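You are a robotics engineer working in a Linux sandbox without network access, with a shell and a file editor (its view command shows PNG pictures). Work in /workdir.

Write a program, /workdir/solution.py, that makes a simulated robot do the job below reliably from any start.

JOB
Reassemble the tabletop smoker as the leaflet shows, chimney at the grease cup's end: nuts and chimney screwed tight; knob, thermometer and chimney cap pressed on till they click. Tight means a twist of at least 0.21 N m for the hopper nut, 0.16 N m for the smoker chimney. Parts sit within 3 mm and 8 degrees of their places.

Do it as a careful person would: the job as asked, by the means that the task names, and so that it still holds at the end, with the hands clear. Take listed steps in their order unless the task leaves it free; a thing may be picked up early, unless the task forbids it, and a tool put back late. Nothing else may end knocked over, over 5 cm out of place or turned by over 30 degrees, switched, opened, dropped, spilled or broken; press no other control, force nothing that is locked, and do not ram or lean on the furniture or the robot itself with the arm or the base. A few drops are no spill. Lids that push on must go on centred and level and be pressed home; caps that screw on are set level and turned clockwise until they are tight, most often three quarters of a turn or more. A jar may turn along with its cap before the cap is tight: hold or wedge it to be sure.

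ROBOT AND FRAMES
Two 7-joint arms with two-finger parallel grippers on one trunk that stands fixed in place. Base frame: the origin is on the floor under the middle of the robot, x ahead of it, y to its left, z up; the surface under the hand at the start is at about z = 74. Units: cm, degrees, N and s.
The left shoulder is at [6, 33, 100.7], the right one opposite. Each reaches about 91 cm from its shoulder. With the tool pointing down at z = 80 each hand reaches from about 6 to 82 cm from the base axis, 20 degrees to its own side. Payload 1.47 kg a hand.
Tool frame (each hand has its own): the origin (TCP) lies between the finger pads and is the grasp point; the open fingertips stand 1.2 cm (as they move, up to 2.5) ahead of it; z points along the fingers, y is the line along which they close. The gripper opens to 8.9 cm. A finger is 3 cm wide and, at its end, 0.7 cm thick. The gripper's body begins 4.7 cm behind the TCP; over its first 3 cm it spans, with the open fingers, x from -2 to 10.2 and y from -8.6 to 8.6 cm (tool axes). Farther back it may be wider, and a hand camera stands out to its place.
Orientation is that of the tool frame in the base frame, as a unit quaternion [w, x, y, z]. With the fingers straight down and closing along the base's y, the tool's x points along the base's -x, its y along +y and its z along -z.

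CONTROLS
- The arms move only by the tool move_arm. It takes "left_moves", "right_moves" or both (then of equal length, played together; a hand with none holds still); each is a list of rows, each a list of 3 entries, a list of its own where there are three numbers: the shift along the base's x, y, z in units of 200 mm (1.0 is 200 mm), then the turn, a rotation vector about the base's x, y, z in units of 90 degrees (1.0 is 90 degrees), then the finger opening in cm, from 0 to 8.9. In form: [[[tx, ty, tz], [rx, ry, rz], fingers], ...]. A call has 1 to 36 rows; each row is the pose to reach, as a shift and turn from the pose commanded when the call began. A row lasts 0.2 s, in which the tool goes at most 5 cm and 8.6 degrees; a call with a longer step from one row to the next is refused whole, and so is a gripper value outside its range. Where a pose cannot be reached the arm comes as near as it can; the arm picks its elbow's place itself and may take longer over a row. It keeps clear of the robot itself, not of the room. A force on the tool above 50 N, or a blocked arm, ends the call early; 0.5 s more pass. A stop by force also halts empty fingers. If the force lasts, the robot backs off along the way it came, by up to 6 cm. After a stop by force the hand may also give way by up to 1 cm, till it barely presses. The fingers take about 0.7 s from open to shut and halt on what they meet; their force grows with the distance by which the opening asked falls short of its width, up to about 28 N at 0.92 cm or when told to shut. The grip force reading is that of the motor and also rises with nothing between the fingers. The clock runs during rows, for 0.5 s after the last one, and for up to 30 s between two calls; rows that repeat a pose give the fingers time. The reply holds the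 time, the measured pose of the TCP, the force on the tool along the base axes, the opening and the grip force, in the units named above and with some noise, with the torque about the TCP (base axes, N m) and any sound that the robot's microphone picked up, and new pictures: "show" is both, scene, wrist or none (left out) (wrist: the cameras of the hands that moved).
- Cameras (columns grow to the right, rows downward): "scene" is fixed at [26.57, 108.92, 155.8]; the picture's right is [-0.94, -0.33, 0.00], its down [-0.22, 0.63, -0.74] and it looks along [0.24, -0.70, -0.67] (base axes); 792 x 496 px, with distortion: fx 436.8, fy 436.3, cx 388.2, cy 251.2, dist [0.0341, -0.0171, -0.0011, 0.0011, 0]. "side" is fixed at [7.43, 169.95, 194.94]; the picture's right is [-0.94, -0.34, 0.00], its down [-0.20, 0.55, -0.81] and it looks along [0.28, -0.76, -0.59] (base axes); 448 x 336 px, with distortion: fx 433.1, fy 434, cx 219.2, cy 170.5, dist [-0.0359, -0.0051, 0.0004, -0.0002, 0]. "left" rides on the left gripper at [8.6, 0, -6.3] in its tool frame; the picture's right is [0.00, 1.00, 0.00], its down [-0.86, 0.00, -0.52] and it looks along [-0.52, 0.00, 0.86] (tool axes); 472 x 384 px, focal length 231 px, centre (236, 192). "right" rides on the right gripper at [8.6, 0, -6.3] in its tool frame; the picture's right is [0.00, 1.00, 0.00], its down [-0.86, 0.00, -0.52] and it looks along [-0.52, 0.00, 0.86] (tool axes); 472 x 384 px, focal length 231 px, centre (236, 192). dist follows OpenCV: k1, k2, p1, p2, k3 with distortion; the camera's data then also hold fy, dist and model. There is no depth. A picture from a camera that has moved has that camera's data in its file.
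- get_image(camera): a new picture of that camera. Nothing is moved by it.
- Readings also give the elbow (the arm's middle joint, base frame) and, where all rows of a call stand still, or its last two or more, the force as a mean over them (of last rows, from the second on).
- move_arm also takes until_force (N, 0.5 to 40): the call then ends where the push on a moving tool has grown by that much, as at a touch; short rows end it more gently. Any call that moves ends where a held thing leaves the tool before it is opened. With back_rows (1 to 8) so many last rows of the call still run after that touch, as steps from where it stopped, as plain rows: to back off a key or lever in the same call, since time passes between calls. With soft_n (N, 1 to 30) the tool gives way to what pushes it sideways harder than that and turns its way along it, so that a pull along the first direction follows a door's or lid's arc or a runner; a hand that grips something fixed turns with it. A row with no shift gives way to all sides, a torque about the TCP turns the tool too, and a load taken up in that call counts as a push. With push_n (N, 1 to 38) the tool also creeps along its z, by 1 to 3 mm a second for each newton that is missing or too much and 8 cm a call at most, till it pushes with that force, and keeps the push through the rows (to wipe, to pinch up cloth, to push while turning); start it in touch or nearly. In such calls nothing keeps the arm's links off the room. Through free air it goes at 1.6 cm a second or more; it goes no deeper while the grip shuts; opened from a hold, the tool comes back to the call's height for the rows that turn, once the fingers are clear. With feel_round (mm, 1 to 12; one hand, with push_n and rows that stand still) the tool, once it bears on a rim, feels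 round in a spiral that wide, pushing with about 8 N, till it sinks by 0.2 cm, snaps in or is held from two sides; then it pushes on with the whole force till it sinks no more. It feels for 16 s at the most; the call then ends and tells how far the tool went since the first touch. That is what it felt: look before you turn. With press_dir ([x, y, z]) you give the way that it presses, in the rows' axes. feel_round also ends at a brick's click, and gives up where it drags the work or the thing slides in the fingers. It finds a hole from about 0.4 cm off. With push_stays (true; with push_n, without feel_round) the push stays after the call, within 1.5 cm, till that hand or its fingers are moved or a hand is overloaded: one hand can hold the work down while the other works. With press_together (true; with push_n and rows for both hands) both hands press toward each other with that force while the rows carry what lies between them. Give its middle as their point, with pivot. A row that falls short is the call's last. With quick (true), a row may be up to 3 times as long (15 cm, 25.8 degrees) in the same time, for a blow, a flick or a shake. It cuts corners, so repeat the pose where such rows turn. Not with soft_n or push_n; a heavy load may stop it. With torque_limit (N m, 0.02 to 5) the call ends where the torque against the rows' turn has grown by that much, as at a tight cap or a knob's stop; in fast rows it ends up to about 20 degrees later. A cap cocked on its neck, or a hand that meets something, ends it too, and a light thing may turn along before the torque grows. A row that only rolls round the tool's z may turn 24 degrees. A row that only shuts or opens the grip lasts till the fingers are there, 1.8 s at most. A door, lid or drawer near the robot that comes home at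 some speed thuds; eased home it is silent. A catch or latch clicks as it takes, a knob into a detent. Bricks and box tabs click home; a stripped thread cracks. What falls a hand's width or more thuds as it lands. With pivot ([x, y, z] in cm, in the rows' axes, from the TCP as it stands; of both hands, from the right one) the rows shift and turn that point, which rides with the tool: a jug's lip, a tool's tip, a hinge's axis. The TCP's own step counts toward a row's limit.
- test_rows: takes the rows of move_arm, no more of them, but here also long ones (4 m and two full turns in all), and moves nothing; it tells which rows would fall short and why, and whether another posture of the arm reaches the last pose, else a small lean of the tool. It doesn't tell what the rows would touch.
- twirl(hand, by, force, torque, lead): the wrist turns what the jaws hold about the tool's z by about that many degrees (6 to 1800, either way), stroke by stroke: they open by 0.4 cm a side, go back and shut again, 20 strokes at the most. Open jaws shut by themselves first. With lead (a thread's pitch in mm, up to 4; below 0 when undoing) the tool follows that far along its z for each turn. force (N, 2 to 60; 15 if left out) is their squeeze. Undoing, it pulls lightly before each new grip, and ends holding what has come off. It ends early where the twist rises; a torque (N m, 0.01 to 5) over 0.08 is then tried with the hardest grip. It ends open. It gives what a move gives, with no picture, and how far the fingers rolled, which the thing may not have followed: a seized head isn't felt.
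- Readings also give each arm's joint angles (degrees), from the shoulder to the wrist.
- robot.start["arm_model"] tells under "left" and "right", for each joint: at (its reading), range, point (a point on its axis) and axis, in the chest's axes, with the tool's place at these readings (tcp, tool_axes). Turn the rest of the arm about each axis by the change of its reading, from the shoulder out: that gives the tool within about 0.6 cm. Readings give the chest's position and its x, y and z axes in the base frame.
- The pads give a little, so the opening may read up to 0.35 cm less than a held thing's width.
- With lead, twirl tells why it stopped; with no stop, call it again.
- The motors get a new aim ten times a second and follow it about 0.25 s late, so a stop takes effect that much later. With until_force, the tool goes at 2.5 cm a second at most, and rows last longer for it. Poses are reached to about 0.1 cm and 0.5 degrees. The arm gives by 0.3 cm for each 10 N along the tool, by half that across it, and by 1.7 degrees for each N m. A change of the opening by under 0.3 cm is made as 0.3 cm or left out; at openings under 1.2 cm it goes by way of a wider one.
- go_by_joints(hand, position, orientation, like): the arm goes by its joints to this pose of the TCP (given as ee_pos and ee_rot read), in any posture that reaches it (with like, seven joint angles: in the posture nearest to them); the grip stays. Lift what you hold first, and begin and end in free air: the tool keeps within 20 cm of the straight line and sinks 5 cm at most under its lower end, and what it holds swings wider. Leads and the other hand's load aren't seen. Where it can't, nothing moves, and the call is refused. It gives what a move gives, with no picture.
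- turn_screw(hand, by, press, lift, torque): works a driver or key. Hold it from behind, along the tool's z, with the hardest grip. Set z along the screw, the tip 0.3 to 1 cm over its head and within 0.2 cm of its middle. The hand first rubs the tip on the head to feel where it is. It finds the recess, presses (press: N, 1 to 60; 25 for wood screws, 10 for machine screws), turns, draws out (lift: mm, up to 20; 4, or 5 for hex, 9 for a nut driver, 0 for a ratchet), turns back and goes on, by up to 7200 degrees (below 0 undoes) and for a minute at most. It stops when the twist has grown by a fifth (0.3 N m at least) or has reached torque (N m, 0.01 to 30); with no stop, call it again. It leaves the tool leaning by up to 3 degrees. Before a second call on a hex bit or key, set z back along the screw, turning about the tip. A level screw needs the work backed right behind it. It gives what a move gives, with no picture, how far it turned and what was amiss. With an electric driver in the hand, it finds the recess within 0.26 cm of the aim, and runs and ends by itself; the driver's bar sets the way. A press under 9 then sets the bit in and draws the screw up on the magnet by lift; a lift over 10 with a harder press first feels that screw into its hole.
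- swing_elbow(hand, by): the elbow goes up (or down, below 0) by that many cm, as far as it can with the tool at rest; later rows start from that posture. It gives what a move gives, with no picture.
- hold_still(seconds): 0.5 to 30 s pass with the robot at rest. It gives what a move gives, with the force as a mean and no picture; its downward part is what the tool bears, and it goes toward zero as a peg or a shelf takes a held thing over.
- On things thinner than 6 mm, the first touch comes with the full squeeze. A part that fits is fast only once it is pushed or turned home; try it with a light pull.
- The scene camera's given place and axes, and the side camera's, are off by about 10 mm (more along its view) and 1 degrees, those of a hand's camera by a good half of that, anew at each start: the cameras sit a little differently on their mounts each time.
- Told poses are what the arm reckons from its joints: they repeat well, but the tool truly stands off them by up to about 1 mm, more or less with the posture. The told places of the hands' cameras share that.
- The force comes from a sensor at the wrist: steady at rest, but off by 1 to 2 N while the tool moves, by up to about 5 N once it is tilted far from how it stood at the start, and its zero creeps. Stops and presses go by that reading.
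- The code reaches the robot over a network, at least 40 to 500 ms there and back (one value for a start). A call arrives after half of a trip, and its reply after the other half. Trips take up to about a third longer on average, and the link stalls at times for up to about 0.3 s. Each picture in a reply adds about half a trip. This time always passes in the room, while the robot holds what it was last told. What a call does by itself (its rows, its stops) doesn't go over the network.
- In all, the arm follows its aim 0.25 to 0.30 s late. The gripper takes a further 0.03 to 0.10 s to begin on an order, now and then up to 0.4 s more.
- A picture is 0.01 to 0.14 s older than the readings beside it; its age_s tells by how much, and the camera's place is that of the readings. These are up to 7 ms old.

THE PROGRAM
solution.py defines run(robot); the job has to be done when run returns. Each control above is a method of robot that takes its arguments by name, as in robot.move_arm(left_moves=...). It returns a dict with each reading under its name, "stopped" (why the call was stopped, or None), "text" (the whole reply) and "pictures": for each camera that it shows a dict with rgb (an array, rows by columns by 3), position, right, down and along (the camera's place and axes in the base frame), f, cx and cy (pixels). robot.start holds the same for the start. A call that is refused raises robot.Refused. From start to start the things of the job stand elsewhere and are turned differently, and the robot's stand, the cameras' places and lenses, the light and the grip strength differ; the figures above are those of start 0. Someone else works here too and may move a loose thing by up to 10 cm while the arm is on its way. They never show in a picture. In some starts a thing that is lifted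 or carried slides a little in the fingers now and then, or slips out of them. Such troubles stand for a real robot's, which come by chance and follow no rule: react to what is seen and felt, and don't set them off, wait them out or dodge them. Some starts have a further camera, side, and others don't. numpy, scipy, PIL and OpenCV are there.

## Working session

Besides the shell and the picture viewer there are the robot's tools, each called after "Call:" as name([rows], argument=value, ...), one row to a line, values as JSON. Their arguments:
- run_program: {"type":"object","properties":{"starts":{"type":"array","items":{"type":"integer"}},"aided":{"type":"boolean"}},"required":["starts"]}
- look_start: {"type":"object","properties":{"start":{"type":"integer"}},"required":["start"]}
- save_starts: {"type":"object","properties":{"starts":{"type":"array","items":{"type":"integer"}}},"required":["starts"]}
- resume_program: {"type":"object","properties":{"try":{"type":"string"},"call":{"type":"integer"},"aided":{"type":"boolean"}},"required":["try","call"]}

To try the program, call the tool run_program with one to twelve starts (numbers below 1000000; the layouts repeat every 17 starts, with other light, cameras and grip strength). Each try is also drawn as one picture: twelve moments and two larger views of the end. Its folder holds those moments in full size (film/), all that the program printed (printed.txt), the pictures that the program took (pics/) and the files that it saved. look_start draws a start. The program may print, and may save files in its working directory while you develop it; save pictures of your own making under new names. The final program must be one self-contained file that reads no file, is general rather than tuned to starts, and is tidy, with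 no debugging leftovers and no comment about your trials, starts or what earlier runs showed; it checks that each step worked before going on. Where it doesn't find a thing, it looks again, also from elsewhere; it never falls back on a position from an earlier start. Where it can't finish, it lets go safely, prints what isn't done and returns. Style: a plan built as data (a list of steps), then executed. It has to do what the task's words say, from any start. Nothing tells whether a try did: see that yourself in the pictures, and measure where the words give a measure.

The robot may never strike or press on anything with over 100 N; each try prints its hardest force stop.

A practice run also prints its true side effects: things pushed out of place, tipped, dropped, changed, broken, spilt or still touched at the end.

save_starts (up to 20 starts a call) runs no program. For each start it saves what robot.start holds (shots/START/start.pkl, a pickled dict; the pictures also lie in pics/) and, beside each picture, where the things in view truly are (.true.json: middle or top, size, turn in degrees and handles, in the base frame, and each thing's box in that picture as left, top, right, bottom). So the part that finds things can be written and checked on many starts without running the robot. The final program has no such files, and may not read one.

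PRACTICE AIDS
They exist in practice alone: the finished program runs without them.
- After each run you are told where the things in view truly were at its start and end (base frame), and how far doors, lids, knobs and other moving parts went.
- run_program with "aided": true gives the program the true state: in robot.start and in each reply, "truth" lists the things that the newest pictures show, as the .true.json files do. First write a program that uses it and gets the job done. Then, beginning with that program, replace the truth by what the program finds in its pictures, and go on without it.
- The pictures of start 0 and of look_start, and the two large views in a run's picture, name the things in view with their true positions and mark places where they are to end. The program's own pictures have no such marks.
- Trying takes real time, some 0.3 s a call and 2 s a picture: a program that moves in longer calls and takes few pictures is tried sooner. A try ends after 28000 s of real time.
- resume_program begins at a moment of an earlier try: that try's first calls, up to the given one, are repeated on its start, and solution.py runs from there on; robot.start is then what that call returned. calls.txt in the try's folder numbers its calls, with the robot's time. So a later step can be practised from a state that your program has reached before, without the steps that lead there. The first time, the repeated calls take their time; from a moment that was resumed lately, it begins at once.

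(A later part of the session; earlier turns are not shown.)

```bash
cd /workdir && cat src/50_scene.py
```

```text
# ---------------------------------------------------------------- what lies where

WORKSPACE = (10, -85), (125, 95)
SEARCH_ORDER = (["smoker", "hood"],
                ["pan", "grate", "grate", "hopper", "cover", "guard", "baffle", "cradle", "stand"],
                ["leaflet"],
                ["nut", "nut", "motor", "fan", "knob", "cup", "pot", "plate", "cap", "thermometer", "chimney"],
                ["auger"])
FIXTURES = ("leaflet", "cradle", "stand")
Guess = namedtuple("Guess", "score pose kind")


class Thing:
    def __init__(self, kind, pose):
        self.kind, self.solid, self.pose = kind, SOLIDS[kind], pose
        self.lost = self.askew = self.seated = False
        self.shunned = []
        # While it is held: the arm, the kind of pinch, the tool's pose in the plain frame, the thing's own pose in
        # that frame, and how it appeared in the tool's frame when it was gripped.
        self.holder = self.pinch = self.grip = self.spin = self.seen = None

    @property
    def hold(self):
        """The held thing's pose in the tool's frame."""
        return inverse(self.grip) @ self.spin

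    @property
    def middle(self):
        return carry(self.pose, self.solid.middle)

    @property
    def plain_pose(self):
        """The pose without the spin about a round thing's axis, which makes no difference to a grip."""
        if self.kind == "auger":
            side = unit(np.cross(UP, self.pose[:3, 0]))
            return frame(self.pose[:3, 3], np.array([self.pose[:3, 0], side, np.cross(self.pose[:3, 0], side)]).T)
        if self.kind in ROUND:
            axis = self.pose[:3, 2]
            side = unit(np.cross(UP, axis) if tilt_of(self.pose) > 15 else np.cross(axis, [1, 0, 0]))
            return frame(self.pose[:3, 3], np.array([np.cross(side, axis), side, axis]).T)
        return self.pose

    def covers(self, point):
        return cv2.pointPolygonTest(footprint(self.solid, self.pose), tuple(map(float, point[:2])), False) > 0


def resting_freedom(kind, pose, scale=1.0, askew=False):
    """How a thing at rest may differ from a pose; the auger may lean on its cradle and slip along its thread."""
    solid = SOLIDS[kind]
    shift, lever = scale * min(0.2 + solid.radius / 25, 0.7), pose[:3, 3] - carry(pose, solid.middle)
    angle = min(np.degrees(shift / solid.radius), 6)
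    if kind == "auger":
        return np.c_[spread([shift] * 3, (0, 5 * scale, 3 * scale), turn([0, 0, yaw_of(pose)])),
                     np.kron([1, 200], pose[:3, 0]) * shift]
    if askew:
        return spread([shift] * 3, [1.3 * angle] * 3, lever=lever)
    return spread((shift, shift, 0), (0, 0, angle), lever=lever)


def between_ends(pose, views, blockers):
    """The auger's pose, screwed along its thread to where the pictures show the ends of its shaft."""
    shifts, window = np.arange(-3, 3, 0.02), np.r_[np.linspace(0.2, 1, 30), np.linspace(-1, -0.2, 30)]
    steps = np.zeros(len(shifts))
    for view, k in itertools.product(views, SIGNS):
        end, axis = carry(pose, [4.93 * k, 0, 0]), pose[:3, 0]
        sight = end - view.eye
        points = end - 0.3 * np.sign(k * axis @ sight) * unit(sight - axis * (axis @ sight)) + shifts[:, None] * axis
        steel = colour_classes(sample(view.tones(), view.pixels(points)))[:, STEEL]
        seen = np.convolve(view.shows(points, blockers), np.ones(len(window)), "same") == len(window)
        steps += k * seen * np.convolve(steel, window[::-1], "same")
    return nudged(pose, np.kron([1, 200], pose[:3, 0]) * shifts[(steps - 0.5 * np.abs(shifts)).argmax()])


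class Relief:
    """The heights of things on a grid, as they are and widened by three margins."""
    CELL = 0.25
    EXACT, CLOSE, NEAR, FAR = range(4)

    def __init__(self, placed):
        self.size = (np.subtract(*WORKSPACE[::-1]) / self.CELL).astype(int)
        heights = np.full(self.size.prod(), TABLE, np.float32)
        for solid, pose in placed:
            points = carry(pose, solid.dust)
            points = points[np.argsort(points[:, 2])]
            cells = self.cells(points)
            heights[cells] = np.maximum(heights[cells], points[:, 2])
        discs = [cv2.getStructuringElement(cv2.MORPH_ELLIPSE, (n, n)) for n in (1, 5, 11, 23)]
        self.maps = [cv2.dilate(heights.reshape(self.size), disc).ravel() for disc in discs]

    def cells(self, points):
        i, j = (np.clip((points[..., k] - WORKSPACE[0][k]) / self.CELL, 0, self.size[k] - 1).astype(np.int32) for k in (0, 1))
        return i * self.size[1] + j

    def depths(self, tools, body):
        """For each margin and each pose, how deep the body's points lie under the heights."""
        result = [np.zeros((4, 0))]
        for k in range(0, len(tools), 200):
            some = tools[k:k + 200].astype(np.float32)
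            points = body @ some[:, :3, :3].transpose(0, 2, 1) + some[:, None, :3, 3]
            cells = self.cells(points)
            result.append([(heights[cells] - points[..., 2]).max(1) for heights in self.maps])
        return np.concatenate(result, 1)

    def forearm_depth(self, arm, tools):
        share = np.linspace(0, 0.6, 14)[:, None]
        points = arm.wrist(tools)[:, None] * (1 - share) + arm.shoulder * share
        return (self.maps[self.FAR][self.cells(points)] + 6.5 - points[..., 2]).max(1)


def chart_cell(kind):
    radius = SOLIDS[kind].radius
    return 0.3 if radius < 5.5 else 0.5 if radius < 12 else 0.9


class Scene:
    def __init__(self):
        self.things, self.table, self.level = [], None, TABLE

    def all(self, kind):
        return [thing for thing in self.things if thing.kind == kind]

    def standing(self, *but):
        return [thing for thing in self.things if thing not in but and not thing.holder and not thing.lost]

    def blockers(self, *but):
        return [(thing.solid, thing.pose) for thing in self.standing(*but)]

    def find_table(self, views):
        chart = Chart(views, *WORKSPACE, 0.5)
        wood = (chart.layer(TABLE)[WOOD] - chart.layer(TABLE)[BLUE] > 90).astype(np.uint8)
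        wood = cv2.morphologyEx(wood, cv2.MORPH_OPEN, np.ones((5, 5)))
        _, labels, sizes, _ = cv2.connectedComponentsWithStats(wood)
        cells = np.argwhere((sizes[:, cv2.CC_STAT_AREA] > 150)[labels] & (wood > 0))
        self.table = cv2.boxPoints(cv2.minAreaRect((chart.low + chart.cell * cells).astype(np.float32)))

    def judge(self, kind, pose, views, but=None, askew=False):
        """Fit a thing near a pose, and tell how convincing that is."""
        solid, blockers = SOLIDS[kind], self.blockers(but)
        views = best_views(views, solid, pose, 3, blockers)
        if not views:
            return Guess(0.0, pose, kind)
        for _ in range(2 if askew or kind in ("auger", "leaflet") else 1):
            pose, edges = fit(solid, pose, views, resting_freedom(kind, pose, 1, askew), blockers)
        return Guess(edges * (0.3 + 0.7 * colour_match(solid, pose, views, blockers)), pose, kind)

    def polish(self, guess, views, but=None, askew=False):
        """Start the fit again from poses round about, for as long as that makes it better."""
        for _ in range(4 if guess.score < 0.6 else 0):
            steps = resting_freedom(guess.kind, guess.pose, 1, askew).T
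            best = max((self.judge(guess.kind, nudged(guess.pose, k * step), views, but, askew)
                        for step in steps for k in (3, -3)), key=score_of)
            if best.score < guess.score + 0.02:
                break
            guess = best
        return guess

    def search(self, kinds, views, low, high, but=None, fallen=False):
        """Look for things of these kinds where no other thing is; gives the best explanation, thing by thing."""
        charts, guesses = {}, []
        for kind in sorted(set(kinds)):
            solid, cell = SOLIDS[kind], chart_cell(kind)
            if cell not in charts:
                charts[cell] = chart = Chart(views, low, high, cell)
                chart.free = cv2.dilate(chart.inside(self.table).astype(np.uint8), np.ones((3, 3))) > 0
                for thing in self.standing(but):
                    if thing.kind != "cradle":
                        chart.free &= ~chart.inside(footprint(thing.solid, thing.pose))
            for rest, period in RESTS[kind] + FALLEN.get(kind, []) * fallen:
                found = charts[cell].candidates(solid, rest, period, charts[cell].free)
                poses = [pose for score, pose in found if score > 0.4 * found[0][0]]
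                if period == 360 and kind in ("hood", "chimney", "cup", "pot"):
                    poses += [turned_about(pose, carry(pose, solid.middle), 180) for pose in poses]
                guesses += [self.judge(kind, pose, views, but) for pose in poses]
        wanted, result = list(kinds), []
        taken = [thing for thing in self.standing(but) if thing.kind not in ("cradle", "stand")]
        for guess in sorted(guesses, key=score_of, reverse=True):
            thing = Thing(guess.kind, guess.pose)
            if guess.kind in wanted and guess.score > 0.15 and not any(t.covers(thing.middle) or thing.covers(t.middle) for t in taken):
                wanted.remove(guess.kind)
                taken.append(thing)
                result.append(self.polish(guess, views, but))
        return result

    def search_on_top(self, thing, views, low, high):
        """Look for a thing that has come to lie on or against other things."""
        chart, relief = Chart(views, low, high, chart_cell(thing.kind)), Relief(self.blockers(thing))
        support = relief.maps[Relief.CLOSE if thing.solid.radius < 3.5 else Relief.NEAR][relief.cells(chart.places())] - TABLE
        steps, counts = np.unique(np.round(support / 0.7), return_counts=True)
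        found = []
        for step in steps[np.argsort(-counts)[:9]]:
            where = (np.round(support / 0.7) == step) & chart.inside(self.table)
            for rest, period in RESTS[thing.kind] + FALLEN.get(thing.kind, []) if where.any() else ():
                found += chart.candidates(thing.solid, at(z=np.median(support[where])) @ rest, period, where)[:2]
        guesses = [self.judge(thing.kind, pose, views, thing, True) for _, pose in sorted(found, key=score_of)[-14:]]
        return [self.polish(max(guesses, key=score_of), views, thing, True)] if guesses else []

    def find_again(self, thing, views, low, high):
        """Look for a lost thing within these bounds; tells whether it was found."""
        found = [(guess, False) for guess in self.search([thing.kind], views, low, high, thing, True)]
        if not found or found[0][0].score < 0.5:
            found += [(guess, True) for guess in self.search_on_top(thing, views, low, high)]
        LOG.note("FIND", thing.kind, [(round(g.score, 2), g.pose[:3, 3].round(1), round(tilt_of(g.pose)), a) for g, a in found])
        if found:
            guess, askew = max(found, key=lambda pair: pair[0].score - 0.07 * pair[1])
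            if guess.score > 0.3:
                thing.pose, thing.askew, thing.lost = guess.pose, askew, False
        return not thing.lost

    def refine(self, thing, views):
        """Fit a thing anew in pictures from close by; tells whether it is there."""
        kind, blockers = thing.kind, self.blockers(thing)
        guess = self.polish(self.judge(kind, thing.pose, views, thing, thing.askew), views, thing, thing.askew)
        if thing.solid.radius < 5.5 and not thing.askew:
            near = self.search([kind], views, thing.middle[:2] - 9, thing.middle[:2] + 9, thing)
            guess = max([guess] + [other._replace(score=other.score - 0.08) for other in near], key=score_of)
        freedom = np.c_[resting_freedom(kind, guess.pose, 0.5, thing.askew), spread((0, 0, 0.04))]
        pose, _ = fit(thing.solid, guess.pose, views, freedom, blockers, 0)
        if kind == "auger" and not thing.askew:
            pose = between_ends(pose, views, blockers)
        LOG.note("REFINE", kind, "score %.2f" % guess.score, "moved", (pose[:3, 3] - thing.pose[:3, 3]).round(2), "at", carry(pose, thing.solid.middle).round(2))
        if guess.score > 0.3:
            thing.pose = pose
        return guess.score > 0.3

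    def survey(self, views):
        """Find all things afresh; tells whether the smoker and every part were seen well."""
        self.find_table(views)
        self.things, doubts = [], 0
        for kinds in SEARCH_ORDER:
            found = self.search(kinds, views, self.table.min(0) - 6, self.table.max(0) + 6)
            LOG.note("FOUND", [(g.kind, round(g.score, 2)) for g in found])
            self.things += [Thing(guess.kind, guess.pose) for guess in found]
            doubts += sum(kind not in FIXTURES for kind in kinds)
            doubts -= sum(guess.kind not in FIXTURES and guess.score > 0.29 for guess in found)
        return not doubts

    def blind_spot(self, views, low, high, tried):
        """The place on the table, within the bounds, that the pictures show worst."""
        chart, relief = Chart([], low, high, 3.0), Relief(self.blockers())
        places = chart.places().reshape(-1, 2)
        points = np.c_[places, relief.maps[Relief.EXACT][relief.cells(places)] + 0.5]
        shown = np.zeros(len(points))
        for view in views:
            shown += view.shows(points, self.blockers()) * unit(view.eye - points)[:, 2] ** 4
        for point in tried:
            shown += ramp(np.linalg.norm(points - point, axis=1), 12, 4)
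        need = np.exp(-2 * shown).reshape(chart.size) * chart.inside(self.table) * (points[:, 2] < TABLE + 22).reshape(chart.size)
        return points[cv2.GaussianBlur(need, (0, 0), 1.7, borderType=cv2.BORDER_CONSTANT).argmax()]

    def adjust(self, views, arms):
        """Refine the cameras' mounts and the poses of all things together."""
        things = [thing for thing in self.things if thing.kind not in FIXTURES + ("auger",)]
        so_far = np.zeros(13 + 3 * len(things))
        for reach in (4, 3, 2, 1.5, 1.2):
            rows = []
            for view, (k, thing) in itertools.product(views, enumerate(things + [None])):
                if thing:
                    pose, found = thing.pose, solid_profiles([view], thing.solid, thing.pose, reach, self.blockers(thing))
                else:
                    pose, found = view.tool, edge_profiles(view, *pad_edges(view), view.tool[:3, 3], reach)
                misses, weights, rates = nearest_edges(*found)
                whole, first = np.zeros((len(misses), len(so_far)), np.float32), 6 * arms.index(view.arm)
                whole[:, first:first + 6] = camera_rates(view, pose, rates)
                if thing:
                    whole[:, [13 + 3 * k, 14 + 3 * k, 12, 15 + 3 * k]] = rates[:, [0, 1, 2, 5]]
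                rows.append((whole, misses, weights))
            step = robust_step(*map(np.concatenate, zip(*rows)), reach, so_far)
            so_far += step
            for k, arm in enumerate(arms):
                arm.mount = arm.mount @ nudged(np.eye(4), step[6 * k:6 * k + 6])
            for thing, (x, y, yaw) in zip(things, step[13:].reshape(-1, 3)):
                thing.pose = nudged(thing.pose, np.array([x, y, step[12], 0, 0, yaw]))
            self.level += step[12]
            for view in views:
                view.update()
```

```bash
cd /workdir && cat src/60_plan.py
```

```text
# ---------------------------------------------------------------- room to move

def box_points(low, high, spacing):
    """A grid of points on the faces of a box."""
    lines = [np.linspace(a, b, 1 + int(np.ceil((b - a) / spacing))) for a, b in zip(low, high)]
    points = np.stack(np.meshgrid(*lines), -1).reshape(-1, 3)
    return points[((points == low) | (points == high)).any(1)]


def hand_points(gap):
    """Points on the outside of the fingers, the gripper and its camera, in the tool's frame."""
    tip, side = fingertip(gap), gap / 2
    half = np.concatenate([
        box_points((-1.5, side + 0.4, tip - 2), (1.5, side + 0.7, tip), 0.75),
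        box_points((-1.6, side + 0.4, tip - 3.9), (1.6, side + 1.1, tip - 2), 1.1),
        box_points((-1.6, side + 0.3, tip - 7.5), (1.6, side + 4.1, tip - 4.4), 1.7),
        box_points((-2.2, 0, -8), (2.2, 5, -4.7), 1.7),
        box_points((6.8, 0, -9.5), (10.6, 2, -4.7), 1.7),
        box_points((-3.9, 0, -23), (3.9, 5, -8), 3),
        box_points((-6.3, 0, -16), (-3.9, 2, -11), 3)])
    return np.r_[half, half * [1, -1, 1]].astype(np.float32)


def effort(arm, tools, gap, rise, relief, own=None):
    """How hard it is to come down from `rise` to each pose; `own` is the relief of the part to be gripped."""
    tilts = np.degrees(np.arccos(np.clip(-tools[..., 2, 2], -1, 1)))
    cost = np.maximum(arm.strain(tools), arm.strain(tools + frame(rise * UP) - np.eye(4)))
    cost += tilts / 20 + 0.25 * (tilts > 6) + 0.3 * arm.parked
    within, body = np.isfinite(cost), hand_points(gap)
    tools = tools[within]
    depths = relief.depths(tools, body)
    blocked = (depths[Relief.EXACT] > -0.1) | (relief.forearm_depth(arm, tools) > 0)
    if own:
        blocked |= own.depths(tools, body)[Relief.EXACT] > 0
    camera = relief.depths(tools, body[np.abs(body[:, 0]) > 2.1])[Relief.NEAR]
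    cost[within] += np.where(blocked, np.inf, 3 * ramp(depths[Relief.CLOSE], -0.2, 0.3)
                             + ramp(depths[Relief.NEAR], -0.2, 0.5) + 4 * ramp(camera, -1.5, 0))
    return cost


def flight(arm, goal, opening, relief, step, angle):
    """Poses that lead the hand and its load over everything on the table, as near above the goal as there is room."""
    body = np.r_[hand_points(arm.gap), hand_points(opening)]
    if arm.load:
        body = np.r_[body, carry(arm.load.hold, arm.load.solid.surface_points(400)[0]).astype(np.float32)]
    path = np.array([arm.pose] + [pose for pose, _ in arm.between([goal], step, angle)])
    apart = np.abs(np.subtract.outer(*[np.arange(len(path))] * 2))
    from_ends = np.linalg.norm(path[:, None, :2, 3] - path[[0, -1], :2, 3], axis=2).min(1)
    floor = TABLE + np.minimum(from_ends, 11) - (path[:, 2, :3] @ body.T).min(1)
    for _ in range(3):
        depths = np.maximum(relief.depths(path, body)[Relief.FAR] + 1.5, relief.forearm_depth(arm, path) + 1)
        needs = (path[:, 2, 3] + depths - 2.5 * np.maximum(apart - 1, 0)).max(1)
        path[:, 2, 3] = np.max([path[:, 2, 3], needs, floor], 0)
        path = np.array([arm.within_reach(pose) for pose in path])
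    return [path[0]] * 2 * int(path[0][2, 3] > arm.pose[2, 3] + 1) + list(path[1:])


def camera_at(x, y, z, roll, pitch):
    """The tool pose that puts the camera there; with a pitch it looks toward the bearing `roll`."""
    return frame([x, y, z], tool_axes(roll, pitch - CAMERA_PITCH) @ CAMERA[:3, :3]) @ inverse(CAMERA)


def viewpoint(arms, relief, point, views):
    """An arm and a pose from which its camera looks down at a point, from another side than in these views."""
    aims = np.array(list(itertools.product(range(0, 360, 20), (0, 12, 24, 36, 48), (26, 32, 40))))
    eyes = np.array([point + distance * turn([0, 0, roll]) @ turn([0, -pitch, 0]) @ UP for roll, pitch, distance in aims])
    tools = np.array([camera_at(*eye, roll, pitch) for eye, (roll, pitch, _) in zip(eyes, aims)])
    costs = np.array([effort(arm, tools, WIDE, 0, relief) + 2 * arm.parked for arm in arms]) + (aims[:, 1] + aims[:, 2]) / 8
    costs += sum(6 * ramp(np.linalg.norm(eyes - view.eye, axis=1), 12, 0) for view in views)
    k, n = np.unravel_index(costs.argmin(), costs.shape)
    return arms[k], tools[n] if np.isfinite(costs[k, n]) else None


# ---------------------------------------------------------------- grips

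Pinch = namedtuple("Pinch", "width centre tools costs")
Move = namedtuple("Move", "cost arm pinch grip opening goal")
PITCHES = (0, 10, -10, 20, -20, 30, -30, 38, -38, 45, -45, 52, -52, 58, -58)
ALL_ROUND, ALONG_X, ALONG_Y = tuple(range(0, 360, 20)), (90, 270), (0, 180)
HOVER, OPEN_BY, LET_GO_BY, SQUEEZE = 6.0, 1.6, 0.7, 1.3


def pinch(width, low, high, yaws=ALL_ROUND, x=0.0, leans=(0,), rest=UPRIGHT, cost=0.0, tilt_cost=0.0):
    """Tool poses in a part's frame whose pads hold the stretch from low to high; at yaw 0 they close along y."""
    pad = box_points((-1.5, 0, fingertip(width) - 3.5), (1.5, 0, fingertip(width)), 0.1)
    tools, costs = [], []
    for pitch in PITCHES:
        points = pad @ tool_axes(0, pitch).T
        height = low - points[:, 2].min()
        tool = frame([-points[points[:, 2] + height < high, 0].mean(), 0, height], tool_axes(0, pitch))
        for yaw, lean in itertools.product(yaws, leans):
            leaning = frame((high - width / 2) * UP, turn([lean, 0, 0])) @ at(z=width / 2 - high)
            tools.append(inverse(rest) @ at(x, yaw=yaw) @ leaning @ tool)
            costs.append(cost + tilt_cost * np.hypot(pitch, lean))
    return Pinch(width, carry(inverse(rest), [x, 0, (low + high) / 2]), np.array(tools), np.array(costs))


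GRIPS = {
    "knob": [pinch(2.95, 0.35, 1.8)],
    "fan": [pinch(2.0, 3.2, 5.6, ALONG_Y)],
    "motor": [pinch(4.0, 2.15, 4.3, ALONG_X), pinch(3.8, 2.3, 4.5, ALONG_Y, cost=0.5)],
    "auger": [pinch(2.48, -0.7, 1.25, ALONG_Y)],
    "hopper": [pinch(0.28, 6.7, 9.1, ALONG_X, x) for x in (5.35, -5.35)],
    "nut": [pinch(2.9, 0.3, 1.45)],
    "guard": [pinch(0.39, 0.65, 2.4, ALONG_X), pinch(3.2, 0.65, 2.4, ALONG_Y, cost=2)],
    "cover": [pinch(2.33, 1.15, 2.9)],
    "cup": [pinch(4.35, 3.0, 4.8)],
    "pot": [pinch(5.58, 1.6, 3.6)],
    "plate": [pinch(1.0, 2.3, 3.9)],
    "baffle": [pinch(0.39, 5.1, 6.25, ALONG_Y), pinch(4.0, 5.1, 6.25, ALONG_X, cost=2)],
    "pan": [pinch(0.39, 0.55, 1.8, ALONG_Y), pinch(6.0, 0.55, 1.8, ALONG_X, cost=2)],
    "grate": [pinch(0.39, 0.7, 2.4, ALONG_X), pinch(3.4, 0.7, 2.4, ALONG_Y, cost=2)],
    "hood": [pinch(1.36, 8.4, 10.66, ALONG_Y, leans=PITCHES, tilt_cost=0.18)],
    "thermometer": [pinch(4.2, 2.7, 3.7)],
    "chimney": [pinch(3.6, 4.0, 6.5)],
    "cap": [pinch(1.97, 1.3, 2.36)],
}
# Grips across a part that lies on its side: its width there, and how far from its middle toward its top.
CROSSWISE = {kind: [pinch(width, 0.3, high, ALONG_Y, x, rest=(RESTS[kind][1:] or FALLEN[kind])[0][0]) for x in places]
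             for kind, width, high, places in (
                 ("chimney", 3.6, 3.3, [0.3]), ("cup", 4.35, 3.9, [0.7]), ("pot", 5.58, 5.0, [0.3, 0.9]),
                 ("fan", 5.55, 1.96, [0.6]), ("knob", 2.95, 2.6, [0.5, 0.9]), ("nut", 2.9, 2.6, [0.6, 1.0]))}


class Router:
    """Chooses the arm and the grip for a part, and a place on the table to change them."""

    def __init__(self, scene, arms, thing):
        self.scene, self.arms, self.thing = scene, arms, thing
        self.relief, self.lying = Relief(scene.blockers(thing)), tilt_of(thing.plain_pose) > 70
        self.hands = list(itertools.product(arms, GRIPS[thing.kind] + CROSSWISE.get(thing.kind, []) * self.lying))
        if thing.holder:
            self.hands.append((thing.holder, thing.pinch._replace(tools=thing.grip[None], costs=np.zeros(1))))
        self.columns = [(arm, grips, tool) for arm, grips in self.hands for tool in grips.tools]
        self.slacks = np.full(len(self.columns), OPEN_BY)

    def efforts(self, poses, slack, rise, own=None):
        """One row for each pose of the part, one column for each arm and grip."""
        return np.concatenate([effort(arm, np.array(poses)[:, None] @ grips.tools, grips.width + slack, rise, self.relief, own)
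                               for arm, grips in self.hands], 1)

    def taking(self):
        """For each column what it costs to get the part into the hand; the fingers open less where room is short."""
        thing = self.thing
        if thing.holder:
            return np.r_[np.full(len(self.columns) - 1, np.inf), 0]
        own = Relief([(thing.solid, thing.pose)])
        wide, narrow = (self.efforts([thing.plain_pose], slack, HOVER, own)[0] for slack in (OPEN_BY, LET_GO_BY))
        self.slacks = np.where(wide < narrow + 2, OPEN_BY, LET_GO_BY)
        return np.minimum(wide, narrow + 2) + [
            sum(3 for other, grip in thing.shunned if other is arm and close_to(grip, tool, 3, 25)) for arm, _, tool in self.columns]

    def putting(self, goals, rise):
        return self.efforts(goals, LET_GO_BY, rise) + np.concatenate([grips.costs for _, grips in self.hands])

    def cheapest(self, costs, goals):
        row, column = np.unravel_index(costs.argmin(), costs.shape)
        arm, grips, tool = self.columns[column]
        return Move(costs[row, column], arm, grips, tool, grips.width + self.slacks[column], goals[row])

    def spots(self, rest):
        """Free places on the table for the part, in this way of resting."""
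        radius = np.linalg.norm(carry(rest, self.thing.solid.vertices)[:, :2], axis=1).max()
        free = (self.relief.maps[Relief.EXACT] <= TABLE).reshape(self.relief.size).astype(np.uint8)
        corners = (self.scene.table - WORKSPACE[0]) / Relief.CELL
        free &= cv2.fillPoly(np.zeros_like(free), [corners[:, ::-1].astype(np.int32)], 1)
        room = cv2.distanceTransform(free, cv2.DIST_L2, 5)[::8, ::8] * Relief.CELL - radius
        cells = np.argwhere(room > min(1.5, room.max() - 0.1))
        places = WORKSPACE[0] + 8 * Relief.CELL * cells
        reach = np.array([np.linalg.norm(places - arm.shoulder[:2], axis=1) for arm in self.arms])
        order = np.argsort(np.abs(reach - 48).min(0) / 4 + reach.max(0) / 6 - np.minimum(room[tuple(cells.T)], 7))
        chosen = []
        for place in places[order]:
            if len(chosen) < 14 and all(length(place - other) > 7 for other in chosen):
                chosen.append(place)
        return [at(*place, self.scene.level, yaw) @ rest for place in chosen for yaw in range(0, 360, 20 if self.thing.kind != "hood" else 30)]

    def rest(self):
        """How the part goes on the table if it is to stay on its side, or else upright."""
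        if not self.lying:
            return RESTS[self.thing.kind][0][0]
        solid, pose = self.thing.solid, frame([0, 0, 0], self.thing.plain_pose[:3, :3])
        return shifted(pose, -np.r_[carry(pose, solid.middle)[:2], carry(pose, solid.vertices)[:, 2].min()])

    def aside(self):
        """The move that puts the part on a free spot within easy reach."""
        spots = self.spots(self.rest())
        move = self.cheapest(self.taking() + self.efforts(spots, OPEN_BY, HOVER), spots)
        if np.isinf(move.cost):
            raise Trouble(f"no arm can put the {self.thing.kind} aside")
        return move

    def route(self, goals, rise):
        """The move to one of the goals, or else to a spot on the table from which they are reached."""
        taking, putting = self.taking(), self.putting(goals, rise)
        move = self.cheapest(taking + putting, goals)
        if move.cost > 6:
            spots = self.spots(self.rest())
            there = self.efforts(spots, OPEN_BY, HOVER)
            away = np.array([length(spot[:3, 3] - self.thing.pose[:3, 3]) / 40 for spot in spots])
            relay = self.cheapest(taking + there + ((there + putting.min(0)).min(1) + away + 4)[:, None], spots)
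            move = min(move, relay, key=score_of)
        if np.isinf(move.cost):
            raise Trouble(f"no arm can bring the {self.thing.kind} to its place")
        return move

    def next_move(self, goals, rise):
        """As `route`, but a part that lies on its side is stood up first."""
        return self.route(self.spots(UPRIGHT), HOVER) if self.lying else self.route(goals, rise)

    def poke(self):
        """The arm and the pose in which shut fingertips touch the middle of the part's top."""
        top = self.thing.solid.vertices[:, 2].max()
        tools = self.thing.plain_pose @ pinch(0, top, top + 0.15).tools
        costs = np.array([effort(arm, tools, 0, HOVER, self.relief) for arm in self.arms])
        if np.isinf(costs.min()):
            raise Trouble(f"no arm can press on the {self.thing.kind}")
        k, n = np.unravel_index(costs.argmin(), costs.shape)
        return self.arms[k], tools[n]

    def stroke(self):
        """The arm, the pose from which it turns the part clockwise, and the angle for which it has room."""
        grips, options = GRIPS[self.thing.kind][0], []
        turns = np.array([at(*self.thing.pose[:3, 3], yaw=-angle) for angle in range(0, 360, 10)])
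        tools = turns[:, None] @ grips.tools[::len(ALL_ROUND)]
        for arm in self.arms:
            worst = costs = effort(arm, tools, grips.width + LET_GO_BY, 3, self.relief)
            for count in range(1, 19):
                worst = np.maximum(worst, np.roll(costs, -count, 0))
                if count > 3:
                    best = np.unravel_index(worst.argmin(), worst.shape)
                    options.append((worst[best] + 40 / (count - 1), arm, tools[best], 10 * (count - 1)))
        cost, *choice = min(options, key=score_of)
        if np.isinf(cost):
            raise Trouble(f"no arm can turn the {self.thing.kind}")
        return choice
```

```bash
cd /workdir && cat src/70_job.py
```

```text
# ---------------------------------------------------------------- the plan
# Each step seats a part on its host. The part goes straight down from `rise` over its seat and has found its way in
# when it stops less than `slack` above it. `click` marks a press fit.

Thread = namedtuple("Thread", "pitch turns torque")
Step = namedtuple("Step", "kind host seat rise slack click thread", defaults=(0.25, False, None))
PLAN = [
    Step("knob", "smoker", at(28.3, -7.3, 7.0), 2.2, 0.6, click=True),
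    Step("fan", "smoker", at(28.3, 8.2, 7.0), 2.3),
    Step("motor", "smoker", at(28.3, 0, 7.0), 2.1),
    Step("auger", "smoker", at(19.5, 0, 5.9), 3.0),
    Step("hopper", "smoker", at(19.5, 0, 7.4), 3.4),
    Step("nut", "smoker", at(19.5, 9.2, 14.45), 2.9, 1.2, thread=Thread(0.125, 6, 0.21)),
    Step("nut", "smoker", at(19.5, -9.2, 14.45), 2.9, 1.2, thread=Thread(0.125, 6, 0.21)),
    Step("guard", "hopper", at(z=6.1), 4.0),
    Step("cover", "hopper", at(z=8.6), 1.8),
    Step("cup", "smoker", at(-16.8, 0, 2.8), 2.9),
    Step("pot", "smoker", at(z=3.0), 2.0),
    Step("plate", "pot", at(z=0.4), 4.3),
    Step("baffle", "smoker", at(z=3.0), 5.0),
    Step("pan", "smoker", at(z=9.6), 5.0),
    Step("grate", "smoker", at(6.37, 0, 11.6), 3.0),
    Step("grate", "smoker", at(-6.37, 0, 11.6), 3.0),
    Step("hood", "smoker", at(0, 0, 12.8, 180), 4.0),
    Step("thermometer", "hood", at(-8.8, 1.2, 4.2), 4.0, 2.2, click=True),
    Step("chimney", "hood", at(9.2, -1.2, 6.6), 2.5, 0.95, thread=Thread(0.18, 3, 0.16)),
    Step("cap", "chimney", at(z=7.1), 2.5, 0.9, click=True),
]

# Where the left arm's camera looks from: x, y, z, roll and pitch. The right arm's views mirror them.
FIRST_VIEWS = [(38, 62, 107, 130, 5), (40, 38, 107, 160, 20), (42, 12, 107, 90, 5), (60, 2, 109, 145, -8),
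               (63, 18, 107, 230, -5), (72, 16, 107, 170, -22), (72, 36, 107, 190, -15), (66, 60, 107, 200, -15)]
TOUCHES = [0.17 * heading(a) for a in range(0, 360, 60)] + [0.34 * heading(a) for a in range(15, 360, 30)]
ATTEMPTS = 7


class Hands:
    """The two arms at work over the table: moving, looking, taking and putting."""

    def __init__(self, robot):
        self.scene = Scene()
        self.arms = [Arm(robot, side) for side in ("left", "right")]

    # ---- moving and looking

    def fly(self, arm, goal, opening=None):
        """Bring the hand to a pose, or as near above it as there is room, with the other arm out of the way."""
        for other in self.arms:
            if other is not arm and not other.parked:
                self.park(other)
        self.travel(arm, goal, opening)

    def park(self, arm):
        self.travel(arm, frame([32, arm.sign * 58, 104], tool_axes(180 + arm.sign * 20)))
        arm.parked = True

    def travel(self, arm, goal, opening=None):
        step, angle = (2.8, 6.0) if arm.load else (6.0, 14.0)
        relief, opening = Relief(self.scene.blockers()), arm.opening if opening is None or arm.load else opening
        if opening > arm.opening:
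            depth = relief.depths(arm.pose[None], hand_points(opening))[Relief.NEAR, 0] + 0.5
            if depth > 0:
                arm.rise(depth)
        for attempt in range(3):
            path = flight(arm, goal, max(opening, arm.gap) if arm.load else opening, relief, step, angle)
            arrived = arm.move(path, opening, step=1.5 * step, angle=1.2 * angle, quick=not arm.load)
            self.check_load(arm)
            if arm.reply["stopped"]:
                raise Trouble(f"the {arm.side} hand was {arm.reply['stopped']}")
            arm.raise_elbow()
            if arrived:
                return
            LOG.note("SHORTFALL", arm.side, (path[-1][:3, 3] - arm.pose[:3, 3]).round(1), turn_between(arm.pose, path[-1]).round(), arm.joints)
            if attempt == 1 and not arm.load:
                arm.rise(6)
                arm.straighten()
        raise Trouble(f"the {arm.side} arm does not reach that far")

    def check_load(self, arm):
        thing = arm.load
        if thing and arm.gap - arm.opening < min(0.5, thing.pinch.width / 2):
            thing.pose = at(*(arm.pose @ thing.hold)[:2, 3], self.scene.level)
            thing.holder, thing.lost, arm.load = None, True, None
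            raise Trouble(f"the {thing.kind} slipped out of the fingers")

    def look(self, arm):
        arm.stay(2, show="wrist")
        self.check_load(arm)
        return View(arm)

    def approach(self, arm, hover):
        """Go to a pose by way of one that has the camera above it; gives the pictures from both."""
        aside = unit(hover[:3, 0] * [1, 1, 0])
        self.fly(arm, arm.within_reach(shifted(hover, 3 * UP - 6 * aside)), WIDE)
        first = self.look(arm)
        self.fly(arm, hover)
        if arm.load:
            self.come_down(arm, hover)
        return [first, self.look(arm)]

    def come_down(self, arm, tool, opening=None):
        """Go straight down to a pose through what should be free air; tells whether it was."""
        above = shifted(tool, max(arm.pose[2, 3] - tool[2, 3], 0) * UP)
        if opening is not None or not close_to(arm.pose, above, 0.3, 2):
            arm.move([above], opening, step=1.0, angle=4, rest=3)
        arm.move([tool], step=0.45, until_force=7)
        self.check_load(arm)
        return close_to(arm.pose, tool, 0.35, 4)

    def look_over(self, views, low, high, count):
        """Add pictures of the places, within the bounds, that the given pictures show worst."""
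        tried = []
        for _ in range(count):
            tried.append(self.scene.blind_spot(views, low, high, tried))
            arm, tool = viewpoint(self.arms, Relief(self.scene.blockers()), tried[-1], views)
            if tool is not None:
                with contextlib.suppress(Trouble):
                    self.fly(arm, tool, WIDE)
                    views.append(self.look(arm))

    def survey(self):
        """Calibrate the cameras and find the smoker and its parts."""
        scene, views = self.scene, []
        for arm in self.arms:
            for x, y, z, roll, pitch in FIRST_VIEWS:
                with contextlib.suppress(Trouble):
                    self.fly(arm, arm.within_reach(camera_at(x, arm.sign * y, z, arm.sign * roll, pitch)))
                    views.append(self.look(arm))
            own = [view for view in views if view.arm is arm]
            arm.mount = mount_from_features(own)
            for view in own:
                view.update()
            arm.wood = wood_tone(own)
        for looks in (5, 5, 0):
            if scene.survey(views) or not looks:
                break
            self.look_over(views, scene.table.min(0), scene.table.max(0), looks)
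        scene.adjust(views, self.arms)
        LOG.keep("survey", self, None, views)

    def relocate(self, thing):
        """Find a lost thing: round about its last place, then all over the table."""
        views, table = [], self.scene.table
        reach = 17 + thing.solid.radius
        near = thing.middle[:2] - reach, thing.middle[:2] + reach
        whole = table.min(0) - 4, table.max(0) + 4
        for bounds, looks in ((near, 4), (near, 3), (whole, 10)):
            self.look_over(views, *bounds, looks)
            LOG.keep("relocate", self, thing, views)
            if self.scene.find_again(thing, views, *bounds):
                return
        raise Trouble(f"the {thing.kind} is not to be found")

    # ---- taking and putting

    def take(self, thing, move):
        """Grip a thing and lift it, unless it lies so far from where it was that the move has to be planned anew."""
        arm, width, planned = move.arm, move.pinch.width, thing.plain_pose @ move.grip
        LOG.note("take", thing.kind, arm.side, "tilt %.0f cost %.1f" % (length(lean_of(planned)), move.cost))
        views = self.approach(arm, shifted(planned, HOVER * UP))
        LOG.keep("take", self, thing, views)
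        thing.lost = True
        if not self.scene.refine(thing, views):
            raise Trouble(f"the {thing.kind} is not where it was")
        tool = thing.plain_pose @ move.grip
        if not close_to(tool, planned, 1.0, 8):
            thing.lost = False
            return
        if not self.come_down(arm, tool, move.opening):
            raise Trouble(f"the fingers met something on their way down to the {thing.kind}")
        arm.stay(1, width - SQUEEZE)
        view = self.look(arm)
        LOG.note("gap %.2f of %.2f" % (arm.gap, width), "force", arm.force)
        if not max(width - 0.3, width / 2) < arm.gap < width + 0.3:
            arm.stay(2, move.opening)
            raise Trouble(f"the fingers did not close on the {thing.kind}")
        thing.lost, thing.askew, thing.holder, arm.load = False, False, arm, thing
        thing.pinch, thing.spin, thing.grip = move.pinch, inverse(thing.plain_pose) @ thing.pose, move.grip
        thing.seen = self.in_hand(view, thing.hold)
        LOG.keep("grip", self, thing, [view])
        lifted = arm.rise(2.0, step=0.4, until_force=15)
        self.check_load(arm)
        if not lifted:
            self.let_go(arm)
            thing.askew = True
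            raise Trouble(f"the {thing.kind} is caught on something")

    def in_hand(self, view, hold):
        """How the held thing appears in the tool's frame; it may slide down, and a large one swing, in the fingers."""
        thing, pose, closing = view.arm.load, view.tool @ hold, view.tool[:3, 1]
        level = unit(np.cross(closing, UP))
        swing = (5, 6, 0.3) if thing.kind == "hood" else (0, 3 * (thing.solid.radius > 4.5), 0)
        lever = pose[:3, 3] - carry(pose @ inverse(thing.spin), thing.pinch.centre)
        freedom = spread((0.06, 0.03, 0.25), swing, np.array([level, closing, np.cross(level, closing)]).T, lever)
        for _ in range(2):
            pose, _ = fit(thing.solid, pose, [view], freedom, self.scene.blockers())
        return inverse(view.tool) @ pose

    def follow_slide(self, thing, views):
        """Allow for a shift in the fingers that both pictures agree on."""
        centre, changes = carry(inverse(thing.grip), thing.pinch.centre), [np.zeros(6)]
        for view in views:
            change = self.in_hand(view, thing.seen) @ inverse(thing.seen)
            changes.append(np.r_[carry(change, centre) - centre, turn_vector(change[:3, :3])])
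        shift, swing = np.median(changes, 0).reshape(2, 3)
        LOG.note("SLIDE", thing.kind, np.round(changes[1], 2), np.round(changes[2], 2))
        change = frame(centre + shift * (length(shift) > 0.12), turn(swing * (length(swing) > 2))) @ frame(-centre)
        thing.grip, thing.seen = thing.grip @ inverse(change), change @ thing.seen

    def lower(self, arm, tool):
        """Go down to a pose until the load bears on something; gives how far above the pose that is."""
        heights = np.arange(arm.pose[2, 3] - tool[2, 3], -0.7, -0.14)
        arm.move([shifted(tool, height * UP) for height in [*heights, -0.7]], until_force=4)
        self.check_load(arm)
        return arm.pose[2, 3] - tool[2, 3]

    def let_go(self, arm):
        thing = arm.load
        thing.pose, thing.holder, arm.load = arm.pose @ thing.hold, None, None
        arm.stay(2, arm.gap + LET_GO_BY)
        arm.rise(2.5, step=0.8)

    def set_down(self, thing, spot):
        """Put the held thing on the table."""
        arm = thing.holder
        self.follow_slide(thing, self.approach(arm, shifted(spot @ thing.grip, 3 * UP)))
        self.come_down(arm, shifted(spot @ thing.grip, 2 * UP))
        short = self.lower(arm, spot @ thing.grip)
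        LOG.note("DOWN", thing.kind, "short %.2f" % short, "tilt %.0f" % length(lean_of(arm.pose)), spot[:2, 3])
        self.let_go(arm)
        thing.pose = spot @ thing.spin

    def free_hands(self):
        """Put down whatever is held, on a free spot if one can be reached, and lift the hands clear."""
        for arm in self.arms:
            if arm.load:
                with contextlib.suppress(Trouble):
                    self.set_down(arm.load, Router(self.scene, self.arms, arm.load).aside().goal)
            if arm.load:
                arm.load.lost = True
                arm.rise(-25, step=0.3, until_force=4)
                self.let_go(arm)


class Job(Hands):
    """The steps of the assembly."""

    def assign(self):
        """The smoker, and a part for each step of the plan; a part that was not seen starts out as lost."""
        spare, parts = list(self.scene.things), []
        for kind in ["smoker"] + [step.kind for step in PLAN]:
            found = [thing for thing in spare if thing.kind == kind]
            if found:
                spare.remove(found[0])
            elif kind == "smoker":
                raise Trouble("the smoker is not to be found")
            else:
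                found = [Thing(kind, at(*self.scene.table.mean(0), TABLE))]
                found[0].lost = True
                self.scene.things += found
            parts.append(found[0])
        return parts[1:]

    def persist(self, thing, action):
        """Try an action on a part until it works, looking for the part whenever it has been lost."""
        for attempts_left in range(ATTEMPTS)[::-1]:
            try:
                if thing.lost:
                    self.relocate(thing)
                return action()
            except Trouble as trouble:
                LOG.note("TROUBLE", trouble)
                if not attempts_left:
                    raise
                print(f"Trying again: {trouble}.")
                self.free_hands()

    def carry(self, thing, choose):
        """Take a part by the move that `choose` picks from a router; gives the move chosen with the part in hand."""
        for _ in range(5):
            move = choose(Router(self.scene, self.arms, thing))
            if thing.holder:
                return move
            thing.shunned.append((move.arm, move.grip))
            self.take(thing, move)
            thing.shunned.pop()
        raise Trouble(f"the {thing.kind} does not stay where it is seen")

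    def clear_way(self, parts):
        """Bring forward the parts that the growing smoker would put out of reach."""
        future, poses = Scene(), {"smoker": self.scene.all("smoker")[0].pose}
        future.things, hemmed_in = list(self.scene.things), []
        for step, thing in zip(PLAN, parts):
            if not thing.lost and Router(future, self.arms, thing).taking().min() > 9:
                hemmed_in += [thing] * int(Router(self.scene, self.arms, thing).taking().min() < 20)
            poses[step.kind] = poses[step.host] @ step.seat
            future.things[future.things.index(thing)] = Thing(step.kind, poses[step.kind])
        LOG.note("HEMMED", [t.kind for t in hemmed_in])
        return hemmed_in

    def bring_forward(self, thing):
        self.set_down(thing, self.carry(thing, Router.aside).goal)

    def install(self, step, thing):
        host = self.scene.all(step.host)[0]
        period = 20 if step.kind in ROUND else RESTS[step.kind][0][1]
        for _ in range(5):
            if thing.seated:
                break
            goals = [host.pose @ step.seat @ at(yaw=angle) for angle in range(0, 360, period)]
            move = self.carry(thing, lambda router: router.next_move(goals, step.rise))
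            if any(move.goal is goal for goal in goals):
                self.seat(thing, step, host, inverse(host.pose) @ move.goal)
            else:
                self.set_down(thing, move.goal)
        else:
            raise Trouble(f"the {step.kind} does not get to its place")
        seat = host.pose @ step.seat
        if step.click:
            self.press(thing, seat)
        if step.thread:
            self.screw(thing, seat, step.thread)
        thing.pose[2, 3] = seat[2, 3]

    def seat(self, thing, step, host, place):
        """Put the held part in its place on the host, and see that it lies there."""
        arm = thing.holder
        for other in self.arms:
            other.clicked = False
        for _ in range(2):
            views = self.approach(arm, shifted(host.pose @ place @ thing.grip, step.rise * UP))
            LOG.keep("seat", self, thing, views, host)
            self.follow_slide(thing, views)
            blockers = self.scene.blockers(host) + [(thing.solid, view.tool @ thing.hold) for view in views]
            before = host.pose @ place
            host.pose, edges = fit(host.solid, host.pose, views, spread((0.12, 0.12, 0.02), (0, 0, 0.3)), blockers, 6)
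            LOG.note("HOST", host.kind, "edges %.2f" % edges, ((host.pose @ place)[:3, 3] - before[:3, 3]).round(2), "tilt %.0f" % length(lean_of(arm.pose)))
            tool = host.pose @ place @ thing.grip
            self.come_down(arm, shifted(tool, step.rise * UP), arm.opening)
            if self.settle(arm, tool, step.slack):
                break
            arm.rise(step.rise, step=0.6)
        else:
            thing.shunned.append((arm, thing.grip))
            raise Trouble(f"the {thing.kind} does not go into its place")
        self.let_go(arm)
        thing.seated = bool(step.click or step.thread) or self.lies_at(thing, arm, host.pose @ place)
        if not thing.seated:
            raise Trouble(f"the {thing.kind} lies askew")

    def settle(self, arm, tool, slack):
        """Lower the load to its seat and feel for the way in where it bears on a rim; tells whether it went in."""
        def short():
            return arm.pose[2, 3] - tool[2, 3]

        def touch_about():
            for offset in TOUCHES:
                arm.move([shifted(arm.pose, 0.3 * UP), shifted(tool, offset + (short() + 0.3) * UP)], rest=1)
                if self.lower(arm, shifted(tool, offset)) < slack:
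                    break
                LOG.note("TOUCH", offset[:2].round(2), "%.2f" % short())

        def feel_round():
            arm.move([shifted(arm.pose, 0.3 * UP), shifted(tool, (short() + 0.3) * UP)], rest=1)
            self.lower(arm, tool)
            arm.stay(2, push_n=8, feel_round=3.5, press_dir=[0, 0, -1])
            self.check_load(arm)

        self.lower(arm, tool)
        LOG.note("SEAT", arm.load.kind, "short %.2f" % short(), arm.force)
        for search in (touch_about, feel_round):
            if short() > slack:
                search()
                LOG.note("SEARCH", arm.load.kind, search.__name__, "short %.2f" % short(), (arm.pose[:2, 3] - tool[:2, 3]).round(2))
        return short() <= slack

    def lies_at(self, thing, arm, seat):
        """Look whether a part that has been let go lies in its seat."""
        views = self.approach(arm, shifted(arm.pose, (HOVER - 2.5) * UP))
        LOG.keep("check", self, thing, views)
        thing.askew = True
        thing.lost = not self.scene.refine(thing, views)
        LOG.note("CHECK", thing.kind, (thing.pose[:3, 3] - seat[:3, 3]).round(2), turn_between(Thing(thing.kind, seat).plain_pose, thing.plain_pose).round(1))
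        if thing.lost or not close_to(thing.plain_pose, Thing(thing.kind, seat).plain_pose, 0.45, 5.5):
            return False
        thing.pose, thing.askew = frame(thing.pose[:3, 3], seat[:3, :3]), False
        return True

    def press(self, thing, seat):
        """Press a part home with the shut fingertips until it clicks."""
        arm, tool = Router(self.scene, self.arms, thing).poke()
        for force in (30, 36, 40):
            if any(other.clicked for other in self.arms):
                return
            self.fly(arm, shifted(tool, 2 * UP), 0)
            self.come_down(arm, shifted(tool, 0.6 * UP))
            arm.move([shifted(tool, (seat[2, 3] - thing.pose[2, 3] - 1.7) * UP)], step=0.12, until_force=force)
            LOG.note("PRESS", thing.kind, force, arm.clicked, "%.2f" % (arm.pose[2, 3] - tool[2, 3] + thing.pose[2, 3] - seat[2, 3]))
            arm.move([shifted(tool, 2 * UP)], step=1.0)
        if not arm.clicked:
            thing.seated, thing.askew = False, True
            raise Trouble(f"the {thing.kind} does not click")

    def screw(self, thing, seat, thread):
        """Turn a part clockwise, stroke by stroke, until it is tight."""
        arm, start, span = Router(self.scene, self.arms, thing).stroke()
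        width, axis, margins = GRIPS[thing.kind][0].width, thing.pose[:3, 3].copy(), [0.02, 0.04, 0.06]
        LOG.note("SCREW", thing.kind, arm.side, "span", span, "tilt %.0f" % length(lean_of(start)), "high %.2f" % (axis[2] - seat[2, 3]))

        def grip(angle, sink=0.0):
            return shifted(turned_about(start, axis, -angle), thing.pose[:3, 3] - axis - sink * UP)

        self.fly(arm, shifted(start, 3 * UP), width + OPEN_BY)
        if not self.come_down(arm, start, width + LET_GO_BY):
            raise Trouble(f"the fingers met something on their way down to the {thing.kind}")
        arm.stay(3)
        idle_force, idle_torque, angle = arm.force, arm.torque, 0.0
        for count in range(int(600 * thread.turns / span) + 4):
            back = [grip(a) for a in np.linspace(angle, 0, 2 + int(angle / 22))]
            arm.move(back, width + LET_GO_BY, width - SQUEEZE, angle=24, rest=2, quick=True)
            if abs(arm.gap - width) > 0.3:
                arm.stay(2, width + LET_GO_BY)
                thing.seated, thing.lost = False, True
                raise Trouble(f"the fingers did not close on the {thing.kind}")
            first_roll, angles = arm.roll, np.linspace(0, span, 1 + int(np.ceil(span / 12)))[1:]
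            free = arm.move([grip(a, 0.03 + thread.pitch * a / 360) for a in angles], angle=24, torque_limit=0.14)
            LOG.note("STROKE", count, free, "%.0f" % (first_roll - arm.roll), (arm.force - idle_force).round(1), "%.2f" % (arm.torque - idle_torque)[2], "z %.2f" % (thing.pose[2, 3] - seat[2, 3]), (thing.pose[:2, 3] - axis[:2]).round(2))
            thing.pose[:2, 3] += np.clip(0.007 * (arm.force - idle_force)[:2], -0.04, 0.04)
            for _ in range(0 if free else 5):
                arm.move([turned_about(arm.pose, thing.pose[:3, 3], -2.5)], rest=2)
                lever = (arm.pose[:3, 3] - thing.pose[:3, 3]) / 100
                twist = (arm.torque - idle_torque + np.cross(lever, arm.force - idle_force))[2]
                LOG.note("CREEP", "%.2f" % twist)
                if twist > thread.torque + margins[-1]:
                    arm.stay(2, width + LET_GO_BY)
                    arm.rise(2.5, step=0.8)
                    return
            if not free and twist > thread.torque / 2 and len(margins) > 1:
                margins.pop()
            angle = first_roll - arm.roll
            thing.pose[2, 3] = max(thing.pose[2, 3] - thread.pitch * angle / 360, seat[2, 3])
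        arm.stay(2, width + LET_GO_BY)
        raise Trouble(f"the {thing.kind} does not get tight")


def run(robot):
    job, done = Job(robot), 0
    try:
        job.survey()
        parts = job.assign()
        for thing in job.clear_way(parts):
            job.persist(thing, lambda: job.bring_forward(thing))
        for step, thing in zip(PLAN, parts):
            job.persist(thing, lambda: job.install(step, thing))
            done += 1
        print("The smoker is assembled.")
    except (Trouble, robot.Refused) as trouble:
        print(f"Stopped: {trouble}. Not fitted: {', '.join(step.kind for step in PLAN[done:])}.")
    for action in (job.free_hands, *[lambda arm=arm: job.park(arm) for arm in job.arms]):
        with contextlib.suppress(Trouble, robot.Refused):
            action()
```

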